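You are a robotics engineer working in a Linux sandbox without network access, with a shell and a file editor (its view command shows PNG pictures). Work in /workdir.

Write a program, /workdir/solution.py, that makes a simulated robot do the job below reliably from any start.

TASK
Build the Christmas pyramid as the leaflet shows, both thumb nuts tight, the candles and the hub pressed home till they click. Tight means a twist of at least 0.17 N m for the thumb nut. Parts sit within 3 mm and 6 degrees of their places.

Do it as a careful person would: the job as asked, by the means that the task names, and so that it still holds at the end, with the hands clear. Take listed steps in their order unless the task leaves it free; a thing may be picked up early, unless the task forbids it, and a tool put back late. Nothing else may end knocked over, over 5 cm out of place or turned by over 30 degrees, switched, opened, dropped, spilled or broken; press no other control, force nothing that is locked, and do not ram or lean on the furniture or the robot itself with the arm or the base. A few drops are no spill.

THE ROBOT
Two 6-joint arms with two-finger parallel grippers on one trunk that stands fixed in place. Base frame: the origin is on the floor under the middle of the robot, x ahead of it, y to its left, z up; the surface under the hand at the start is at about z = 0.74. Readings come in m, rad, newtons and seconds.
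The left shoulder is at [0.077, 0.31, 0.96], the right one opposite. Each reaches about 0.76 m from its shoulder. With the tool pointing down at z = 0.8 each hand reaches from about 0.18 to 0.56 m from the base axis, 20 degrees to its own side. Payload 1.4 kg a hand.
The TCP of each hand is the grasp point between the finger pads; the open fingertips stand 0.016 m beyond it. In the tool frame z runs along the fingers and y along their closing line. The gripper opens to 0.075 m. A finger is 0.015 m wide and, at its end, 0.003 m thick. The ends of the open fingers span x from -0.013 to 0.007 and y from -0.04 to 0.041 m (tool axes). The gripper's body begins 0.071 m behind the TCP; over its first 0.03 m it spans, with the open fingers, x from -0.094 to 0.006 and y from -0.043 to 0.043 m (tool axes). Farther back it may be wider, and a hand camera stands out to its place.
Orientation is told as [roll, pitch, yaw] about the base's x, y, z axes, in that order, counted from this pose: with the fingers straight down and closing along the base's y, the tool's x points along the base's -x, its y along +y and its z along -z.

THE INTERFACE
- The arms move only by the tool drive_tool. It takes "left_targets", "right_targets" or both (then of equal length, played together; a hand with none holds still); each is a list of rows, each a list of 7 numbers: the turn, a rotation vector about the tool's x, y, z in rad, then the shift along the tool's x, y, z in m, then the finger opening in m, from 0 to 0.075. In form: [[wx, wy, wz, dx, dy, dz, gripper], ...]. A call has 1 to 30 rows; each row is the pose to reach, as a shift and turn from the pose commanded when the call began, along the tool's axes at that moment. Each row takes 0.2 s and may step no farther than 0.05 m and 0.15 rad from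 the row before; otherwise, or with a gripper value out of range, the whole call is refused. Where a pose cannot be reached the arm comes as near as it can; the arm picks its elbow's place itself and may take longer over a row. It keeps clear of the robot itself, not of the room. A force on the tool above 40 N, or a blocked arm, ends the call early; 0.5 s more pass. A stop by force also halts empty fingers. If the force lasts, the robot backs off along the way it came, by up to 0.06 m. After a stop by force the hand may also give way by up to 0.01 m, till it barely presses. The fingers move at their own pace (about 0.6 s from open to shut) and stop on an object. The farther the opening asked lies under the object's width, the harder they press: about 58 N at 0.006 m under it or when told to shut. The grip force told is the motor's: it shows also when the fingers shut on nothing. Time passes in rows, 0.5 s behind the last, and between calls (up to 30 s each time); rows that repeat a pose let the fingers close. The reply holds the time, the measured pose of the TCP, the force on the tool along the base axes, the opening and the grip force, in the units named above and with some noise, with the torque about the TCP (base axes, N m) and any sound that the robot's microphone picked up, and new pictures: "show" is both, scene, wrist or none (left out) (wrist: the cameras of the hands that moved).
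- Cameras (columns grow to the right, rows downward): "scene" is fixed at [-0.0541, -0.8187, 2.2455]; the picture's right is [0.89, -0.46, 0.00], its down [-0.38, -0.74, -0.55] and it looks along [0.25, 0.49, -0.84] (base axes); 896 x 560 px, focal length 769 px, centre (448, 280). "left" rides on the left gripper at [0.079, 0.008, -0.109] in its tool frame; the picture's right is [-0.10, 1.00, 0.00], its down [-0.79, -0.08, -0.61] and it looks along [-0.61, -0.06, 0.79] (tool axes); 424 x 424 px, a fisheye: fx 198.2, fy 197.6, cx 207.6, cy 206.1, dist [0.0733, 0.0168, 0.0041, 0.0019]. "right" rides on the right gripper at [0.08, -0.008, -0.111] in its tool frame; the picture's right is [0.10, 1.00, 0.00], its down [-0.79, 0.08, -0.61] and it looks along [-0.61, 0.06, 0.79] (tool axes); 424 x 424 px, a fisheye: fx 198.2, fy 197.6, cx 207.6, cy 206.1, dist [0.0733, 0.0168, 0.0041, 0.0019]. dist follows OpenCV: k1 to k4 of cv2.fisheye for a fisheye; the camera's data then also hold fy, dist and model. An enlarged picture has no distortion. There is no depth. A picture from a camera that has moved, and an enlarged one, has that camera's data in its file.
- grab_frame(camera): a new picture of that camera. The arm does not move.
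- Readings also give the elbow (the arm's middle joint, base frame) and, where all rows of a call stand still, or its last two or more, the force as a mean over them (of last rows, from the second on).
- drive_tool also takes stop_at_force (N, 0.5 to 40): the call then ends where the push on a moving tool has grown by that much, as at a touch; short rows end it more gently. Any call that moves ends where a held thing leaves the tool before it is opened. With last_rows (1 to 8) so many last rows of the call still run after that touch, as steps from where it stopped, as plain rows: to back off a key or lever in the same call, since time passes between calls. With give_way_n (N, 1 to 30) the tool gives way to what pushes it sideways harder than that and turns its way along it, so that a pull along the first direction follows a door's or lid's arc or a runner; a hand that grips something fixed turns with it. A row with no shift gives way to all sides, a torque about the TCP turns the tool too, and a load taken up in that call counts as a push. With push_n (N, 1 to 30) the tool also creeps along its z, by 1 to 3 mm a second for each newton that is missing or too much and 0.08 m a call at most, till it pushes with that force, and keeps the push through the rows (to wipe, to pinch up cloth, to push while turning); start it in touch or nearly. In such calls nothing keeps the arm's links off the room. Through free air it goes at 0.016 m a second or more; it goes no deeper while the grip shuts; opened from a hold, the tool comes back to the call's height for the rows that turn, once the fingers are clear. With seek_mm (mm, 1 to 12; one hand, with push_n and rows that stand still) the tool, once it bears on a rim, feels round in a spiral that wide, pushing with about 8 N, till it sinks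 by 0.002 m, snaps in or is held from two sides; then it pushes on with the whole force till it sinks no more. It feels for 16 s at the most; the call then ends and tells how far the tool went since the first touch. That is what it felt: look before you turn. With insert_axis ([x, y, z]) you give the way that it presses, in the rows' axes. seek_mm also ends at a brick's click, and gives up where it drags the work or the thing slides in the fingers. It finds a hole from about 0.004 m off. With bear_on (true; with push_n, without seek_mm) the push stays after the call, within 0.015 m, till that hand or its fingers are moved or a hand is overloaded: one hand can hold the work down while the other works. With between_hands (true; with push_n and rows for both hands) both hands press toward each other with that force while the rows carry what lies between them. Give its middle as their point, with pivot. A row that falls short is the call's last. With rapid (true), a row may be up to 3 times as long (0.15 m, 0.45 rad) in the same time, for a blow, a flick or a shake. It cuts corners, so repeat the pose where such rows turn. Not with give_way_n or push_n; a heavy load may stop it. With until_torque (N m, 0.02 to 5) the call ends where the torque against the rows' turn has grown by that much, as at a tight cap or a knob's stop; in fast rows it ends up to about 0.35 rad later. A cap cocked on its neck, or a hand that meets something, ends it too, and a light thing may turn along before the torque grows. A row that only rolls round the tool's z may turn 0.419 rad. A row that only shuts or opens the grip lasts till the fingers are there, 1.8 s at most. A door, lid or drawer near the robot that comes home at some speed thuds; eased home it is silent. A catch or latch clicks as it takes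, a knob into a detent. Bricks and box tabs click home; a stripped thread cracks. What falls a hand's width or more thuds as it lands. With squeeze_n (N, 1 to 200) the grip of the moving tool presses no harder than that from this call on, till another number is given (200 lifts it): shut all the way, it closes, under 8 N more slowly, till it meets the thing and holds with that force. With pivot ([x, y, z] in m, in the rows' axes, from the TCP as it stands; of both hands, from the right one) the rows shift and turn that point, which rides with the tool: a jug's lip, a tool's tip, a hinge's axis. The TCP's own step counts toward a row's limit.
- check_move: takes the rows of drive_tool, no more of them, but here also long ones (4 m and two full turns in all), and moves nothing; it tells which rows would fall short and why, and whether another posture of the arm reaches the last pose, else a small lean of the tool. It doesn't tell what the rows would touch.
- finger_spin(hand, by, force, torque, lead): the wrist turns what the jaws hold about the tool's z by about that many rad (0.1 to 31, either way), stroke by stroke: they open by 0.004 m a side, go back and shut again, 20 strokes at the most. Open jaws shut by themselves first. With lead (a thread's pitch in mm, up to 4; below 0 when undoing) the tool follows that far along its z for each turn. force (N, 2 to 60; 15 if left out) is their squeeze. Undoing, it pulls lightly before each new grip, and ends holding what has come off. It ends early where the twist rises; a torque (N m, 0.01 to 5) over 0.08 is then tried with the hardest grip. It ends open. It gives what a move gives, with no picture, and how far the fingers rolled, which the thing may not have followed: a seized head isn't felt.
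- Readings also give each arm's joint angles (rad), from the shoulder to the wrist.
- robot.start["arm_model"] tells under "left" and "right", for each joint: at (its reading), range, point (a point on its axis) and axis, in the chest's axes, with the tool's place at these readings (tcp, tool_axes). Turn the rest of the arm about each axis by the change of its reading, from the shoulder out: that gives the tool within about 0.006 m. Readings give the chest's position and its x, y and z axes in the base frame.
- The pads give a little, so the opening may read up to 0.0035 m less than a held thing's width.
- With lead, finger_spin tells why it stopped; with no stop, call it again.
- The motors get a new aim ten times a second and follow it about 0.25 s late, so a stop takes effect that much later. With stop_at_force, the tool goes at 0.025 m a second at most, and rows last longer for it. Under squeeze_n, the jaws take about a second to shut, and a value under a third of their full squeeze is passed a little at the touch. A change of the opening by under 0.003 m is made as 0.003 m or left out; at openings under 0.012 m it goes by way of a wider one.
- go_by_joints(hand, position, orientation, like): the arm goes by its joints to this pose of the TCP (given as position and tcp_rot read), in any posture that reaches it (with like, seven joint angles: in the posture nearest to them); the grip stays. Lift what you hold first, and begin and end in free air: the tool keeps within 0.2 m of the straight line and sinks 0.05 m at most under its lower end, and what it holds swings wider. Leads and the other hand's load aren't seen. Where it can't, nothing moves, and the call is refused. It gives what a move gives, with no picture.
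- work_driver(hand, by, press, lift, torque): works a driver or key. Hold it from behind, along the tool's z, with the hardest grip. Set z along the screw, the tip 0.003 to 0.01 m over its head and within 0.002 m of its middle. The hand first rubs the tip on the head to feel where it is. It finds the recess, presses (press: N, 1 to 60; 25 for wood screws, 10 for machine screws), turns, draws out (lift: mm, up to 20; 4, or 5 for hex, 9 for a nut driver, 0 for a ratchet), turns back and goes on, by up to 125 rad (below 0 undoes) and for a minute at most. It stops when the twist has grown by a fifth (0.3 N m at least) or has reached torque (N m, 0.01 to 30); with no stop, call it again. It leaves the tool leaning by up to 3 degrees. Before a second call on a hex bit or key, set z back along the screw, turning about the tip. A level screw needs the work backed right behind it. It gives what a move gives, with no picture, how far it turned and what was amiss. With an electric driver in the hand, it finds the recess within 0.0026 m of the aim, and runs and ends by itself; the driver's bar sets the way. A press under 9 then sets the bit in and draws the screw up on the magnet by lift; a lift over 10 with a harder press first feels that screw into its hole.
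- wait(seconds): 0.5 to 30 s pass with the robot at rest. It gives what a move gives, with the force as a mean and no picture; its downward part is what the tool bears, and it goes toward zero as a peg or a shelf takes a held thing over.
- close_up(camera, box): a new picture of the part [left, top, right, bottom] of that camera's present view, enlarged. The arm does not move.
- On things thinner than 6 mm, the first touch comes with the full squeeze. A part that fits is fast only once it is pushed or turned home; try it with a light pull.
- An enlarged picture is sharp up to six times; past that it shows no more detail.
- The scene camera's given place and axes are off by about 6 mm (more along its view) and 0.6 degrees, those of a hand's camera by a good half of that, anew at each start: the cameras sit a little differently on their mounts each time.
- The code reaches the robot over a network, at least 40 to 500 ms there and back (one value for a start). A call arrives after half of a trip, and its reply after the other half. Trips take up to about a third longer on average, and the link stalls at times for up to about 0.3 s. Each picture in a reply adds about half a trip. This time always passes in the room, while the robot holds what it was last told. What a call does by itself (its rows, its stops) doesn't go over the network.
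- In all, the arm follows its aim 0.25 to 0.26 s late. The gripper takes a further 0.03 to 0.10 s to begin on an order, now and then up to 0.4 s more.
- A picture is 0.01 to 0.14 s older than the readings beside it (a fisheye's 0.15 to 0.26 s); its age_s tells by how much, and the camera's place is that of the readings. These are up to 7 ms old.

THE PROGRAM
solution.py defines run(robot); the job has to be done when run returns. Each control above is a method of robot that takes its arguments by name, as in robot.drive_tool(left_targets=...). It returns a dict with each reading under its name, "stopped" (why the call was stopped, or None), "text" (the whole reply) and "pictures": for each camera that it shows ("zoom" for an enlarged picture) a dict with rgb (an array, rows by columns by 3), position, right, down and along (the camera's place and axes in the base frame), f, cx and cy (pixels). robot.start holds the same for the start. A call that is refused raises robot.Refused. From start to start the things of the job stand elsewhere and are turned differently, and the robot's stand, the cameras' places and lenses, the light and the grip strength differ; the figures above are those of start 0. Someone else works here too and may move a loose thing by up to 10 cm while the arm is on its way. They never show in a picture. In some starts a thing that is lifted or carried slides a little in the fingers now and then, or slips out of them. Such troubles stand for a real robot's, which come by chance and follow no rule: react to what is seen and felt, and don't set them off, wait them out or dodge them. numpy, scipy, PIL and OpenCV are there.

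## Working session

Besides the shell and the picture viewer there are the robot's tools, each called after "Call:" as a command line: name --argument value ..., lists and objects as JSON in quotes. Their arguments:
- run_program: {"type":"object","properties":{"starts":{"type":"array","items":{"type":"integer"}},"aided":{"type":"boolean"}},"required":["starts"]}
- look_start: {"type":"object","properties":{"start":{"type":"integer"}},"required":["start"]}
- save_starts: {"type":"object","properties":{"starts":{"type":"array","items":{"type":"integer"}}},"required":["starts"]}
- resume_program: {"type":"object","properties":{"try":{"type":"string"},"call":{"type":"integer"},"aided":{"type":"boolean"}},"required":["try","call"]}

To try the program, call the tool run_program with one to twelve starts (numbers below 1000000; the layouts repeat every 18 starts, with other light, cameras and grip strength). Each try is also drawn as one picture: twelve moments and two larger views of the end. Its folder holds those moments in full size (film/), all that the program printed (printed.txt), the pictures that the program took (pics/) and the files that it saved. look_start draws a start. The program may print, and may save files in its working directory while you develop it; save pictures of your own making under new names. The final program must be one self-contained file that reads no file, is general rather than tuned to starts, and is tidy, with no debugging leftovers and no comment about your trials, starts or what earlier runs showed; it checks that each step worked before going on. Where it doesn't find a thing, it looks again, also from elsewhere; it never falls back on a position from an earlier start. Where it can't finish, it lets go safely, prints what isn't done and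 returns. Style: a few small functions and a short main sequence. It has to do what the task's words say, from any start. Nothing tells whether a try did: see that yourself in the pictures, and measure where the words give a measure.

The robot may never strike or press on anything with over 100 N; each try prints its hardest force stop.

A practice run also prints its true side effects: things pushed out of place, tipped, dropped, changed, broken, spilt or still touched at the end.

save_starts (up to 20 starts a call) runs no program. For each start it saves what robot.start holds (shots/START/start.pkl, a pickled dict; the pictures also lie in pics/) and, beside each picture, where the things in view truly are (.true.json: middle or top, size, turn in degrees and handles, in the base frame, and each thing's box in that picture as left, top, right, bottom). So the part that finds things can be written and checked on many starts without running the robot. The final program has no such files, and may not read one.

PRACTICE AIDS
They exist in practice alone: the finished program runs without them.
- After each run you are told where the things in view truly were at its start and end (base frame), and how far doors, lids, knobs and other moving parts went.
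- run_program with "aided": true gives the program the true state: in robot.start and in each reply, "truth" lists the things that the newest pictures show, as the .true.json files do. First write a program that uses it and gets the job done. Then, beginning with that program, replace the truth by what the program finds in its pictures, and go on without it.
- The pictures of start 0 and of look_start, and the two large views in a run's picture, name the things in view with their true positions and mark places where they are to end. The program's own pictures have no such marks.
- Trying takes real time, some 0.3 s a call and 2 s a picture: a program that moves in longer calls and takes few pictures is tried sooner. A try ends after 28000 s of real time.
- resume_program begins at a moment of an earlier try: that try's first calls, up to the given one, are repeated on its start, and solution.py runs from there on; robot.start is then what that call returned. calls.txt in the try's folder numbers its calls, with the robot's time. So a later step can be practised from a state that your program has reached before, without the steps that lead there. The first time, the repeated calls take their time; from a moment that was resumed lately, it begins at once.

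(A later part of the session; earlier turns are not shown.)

View /tmp/e199.png

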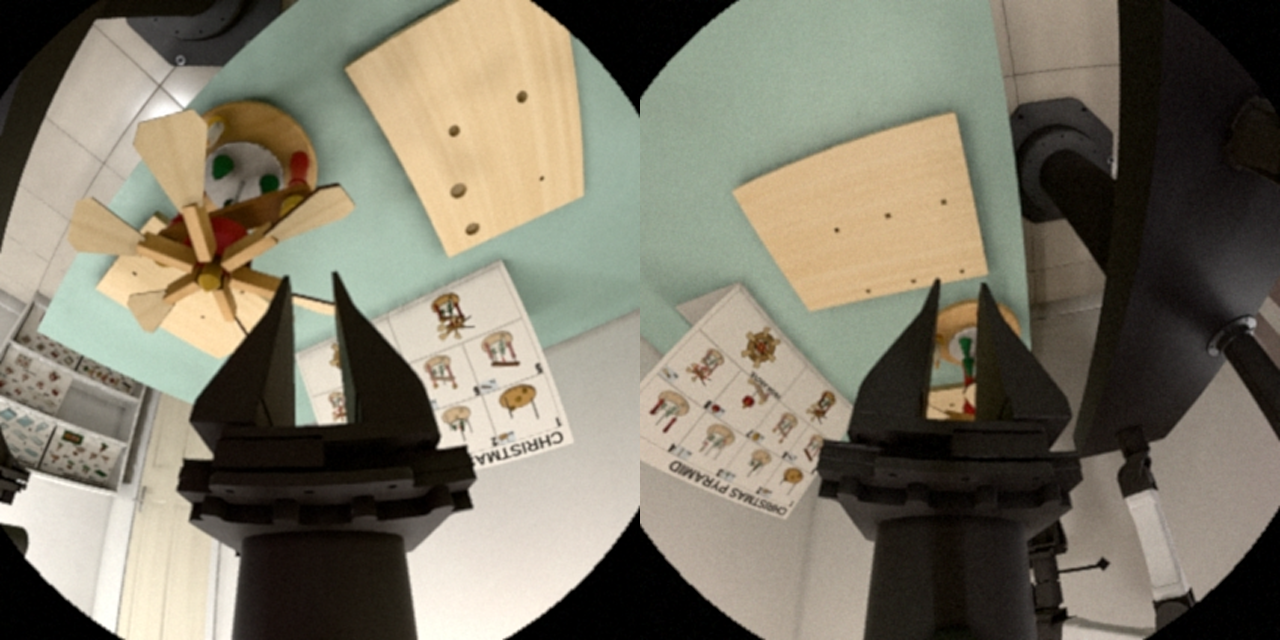

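View /tmp/s192.png

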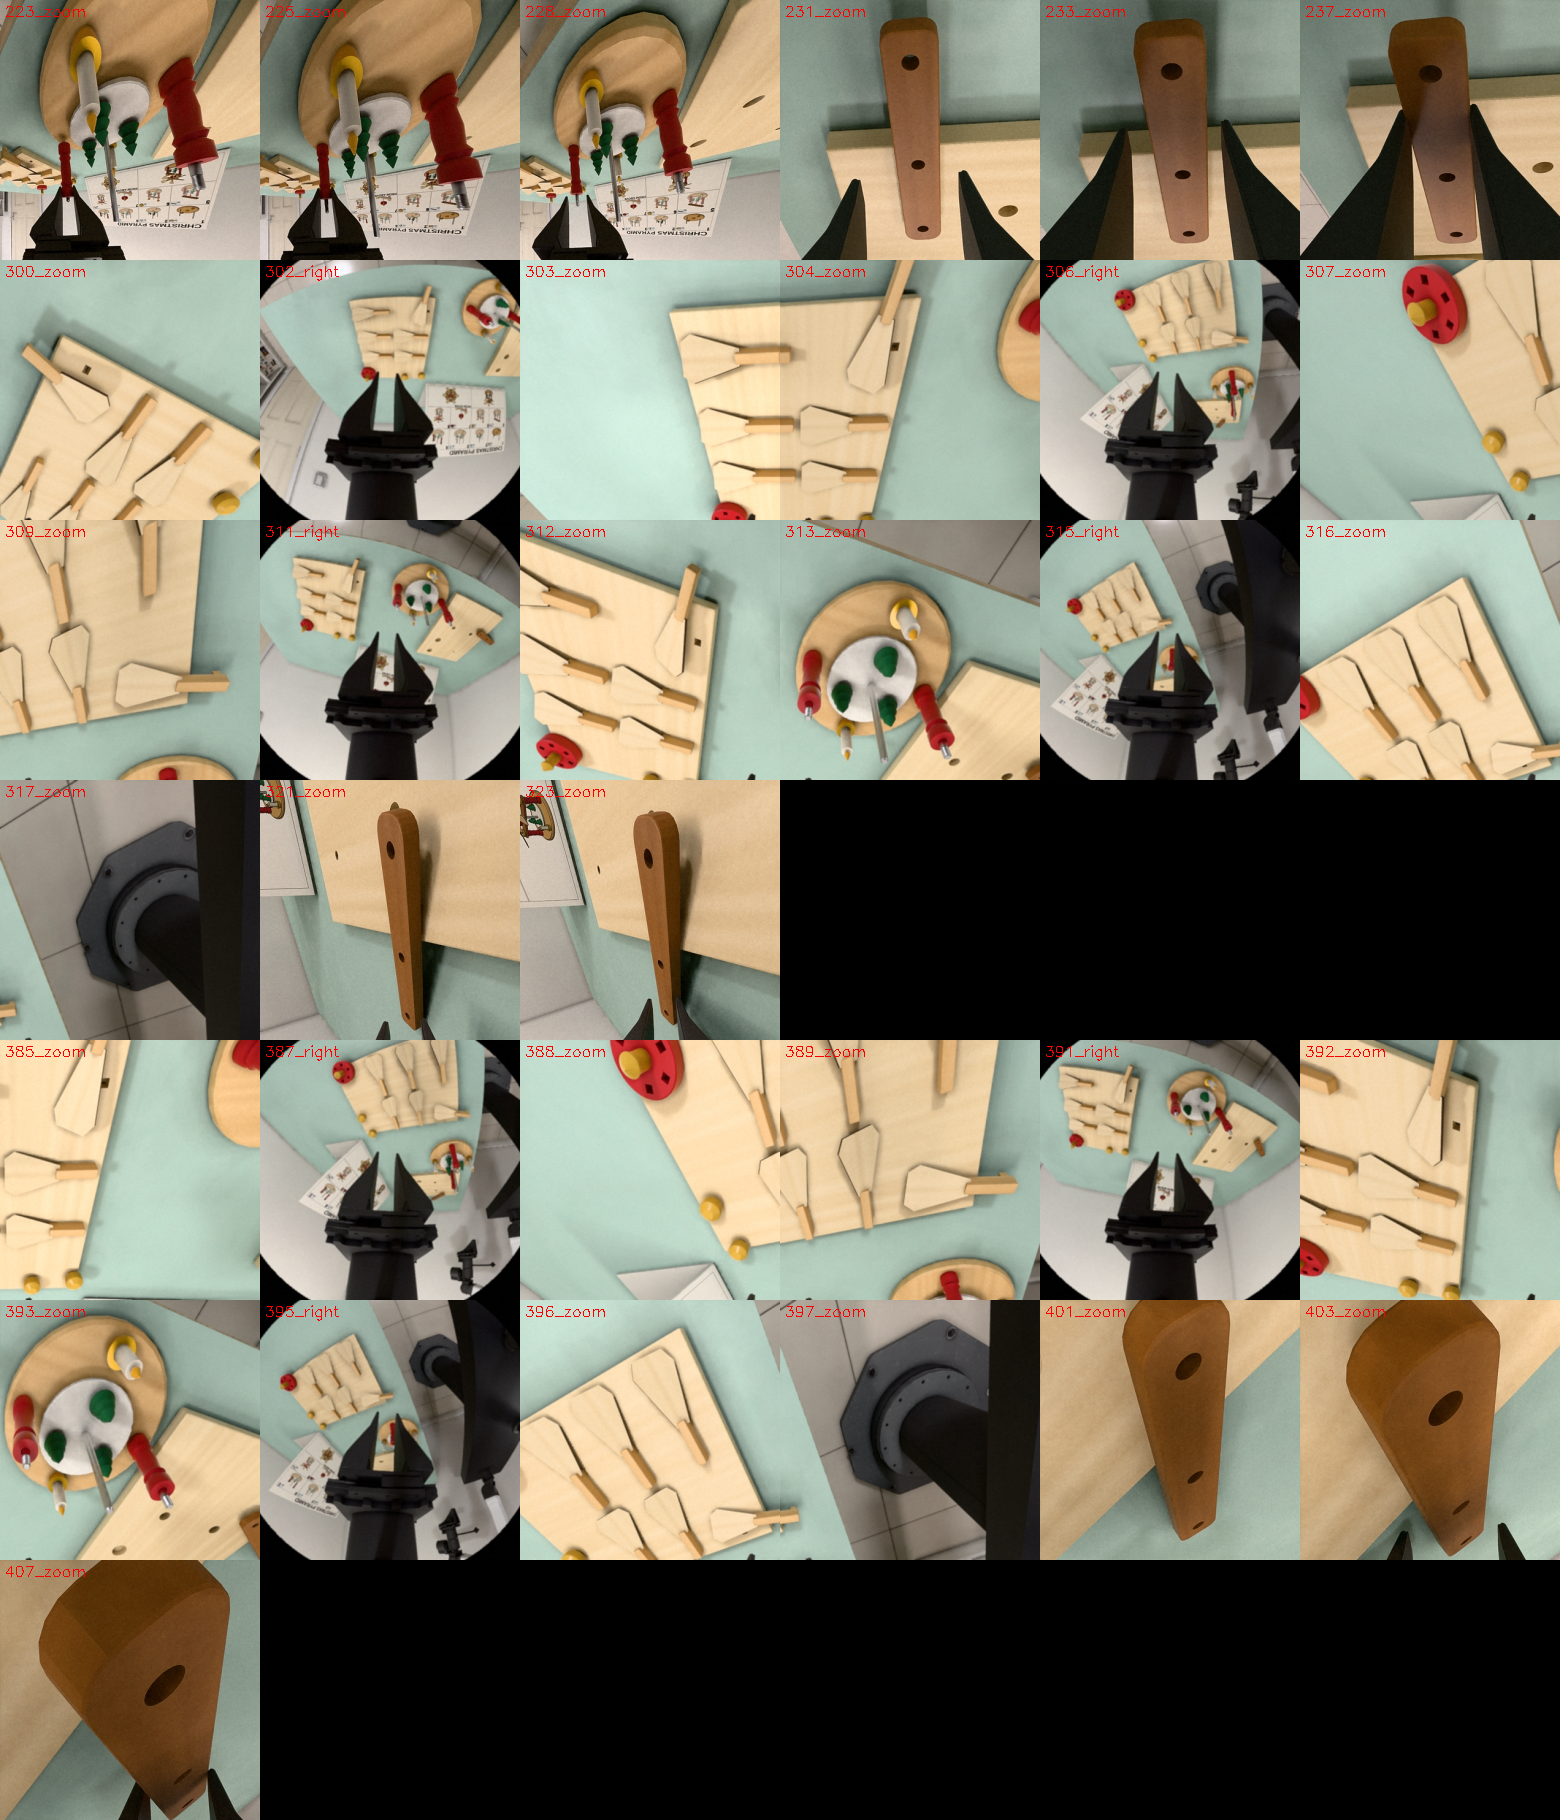

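View /tmp/s20x.png

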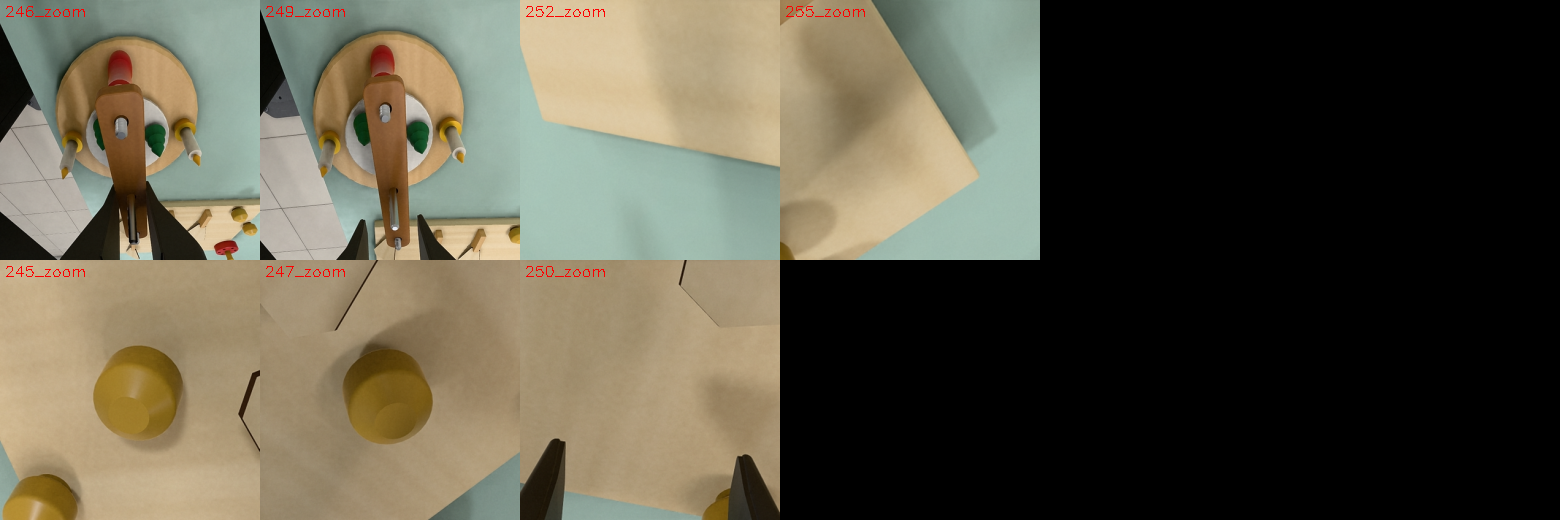

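```bash
cd /workdir; cmp solution.py dev/final_046.py && echo same; grep -n "#" solution.py | grep -v "# -----" | cut -c1-170 | tail -n 22; grep -n "open(\|pickle\|truth\|imwrite\|imread\|sleep" solution.py; cat runs/046_start*/printed.txt | sort | uniq -c
```

```text
same
122:    [-0.21, 0.375, 0.385, 0.32, 0.03, 0.06],    # beech
123:    [-1.16, 1.35, 0.05, 0.40, 0.35, 0.25],      # red
124:    [-0.56, 0.39, 0.95, 0.42, 0.06, 0.33],      # gold
125:    [-0.51, 0.19, 0.10, 0.42, 0.06, 0.10],      # steel
126:    [-0.11, 0.16, -0.02, 0.30, 0.03, 0.04],     # snow
127:    [-0.26, 0.24, 0.11, 0.28, 0.035, 0.06],     # wax
128:    [-1.41, -0.60, 0.45, 0.35, 0.28, 0.17],     # fir
129:    [-0.76, 0.52, 0.52, 0.30, 0.07, 0.15],      # walnut
130:    [-1.46, 0.45, 0.35, 0.60, 0.45, 0.40],      # dark: burnt rims, holes
131:    [-1.66, 0.14, -0.03, 0.45, 0.12, 0.14],     # black
132:    [-0.21, 0.42, 0.70, 0.40, 0.10, 0.35],      # flame
133:    [-0.06, 0.17, 0.01, 0.35, 0.035, 0.05]])    # paper
135:DEEPENING = np.zeros((len(TONES), 3))   # wood has a richer colour in the shade
566:        self.unknown = (reach > 0.7)[ok, None]   # the room behind may have any colour
657:DRAW_IN = np.array([0, -0.49, 1, -0.51, 0, 0])   # bends the elbow, keeping the tool's bearing and pitch
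975:# Where the left hand looks from, the right one opposite: x, y, z, and roll, pitch, yaw in degrees.
1437:# Where each part may be pinched: x and z on it, how far the fingertips pass that point, its width there and a cost.
1438:# The pads close along its y, unless angles in degrees follow, which turn the pinch about its x and z.
1519:        return grasp.width > 4 * MM   # a blade would swing between the pads
1587:# How far (mm) beside the mark a part is aimed at each try: along the fingers' faces, and across them.
1744:            return   # once on its thread, a nut does not come up again
1906:# The collar rubs on the bar before the nut is home, so the twist asked for lies well over the task's 0.17 N m.
      1 Setback: the bar is not in the fingers.
      1 Setback: the left hand was stopped: stopped in row 6 (left hand): the held thing left the tool; the commanded pose is now the measured one.
      1 Setback: the left hand was stopped: stopped in row 7 (left hand): the held thing left the tool; the commanded pose is now the measured one.
      1 Setback: the nut is not seen where it should be.
      1 Setback: the nut is not where it was.
     12 The pyramid is built.
```

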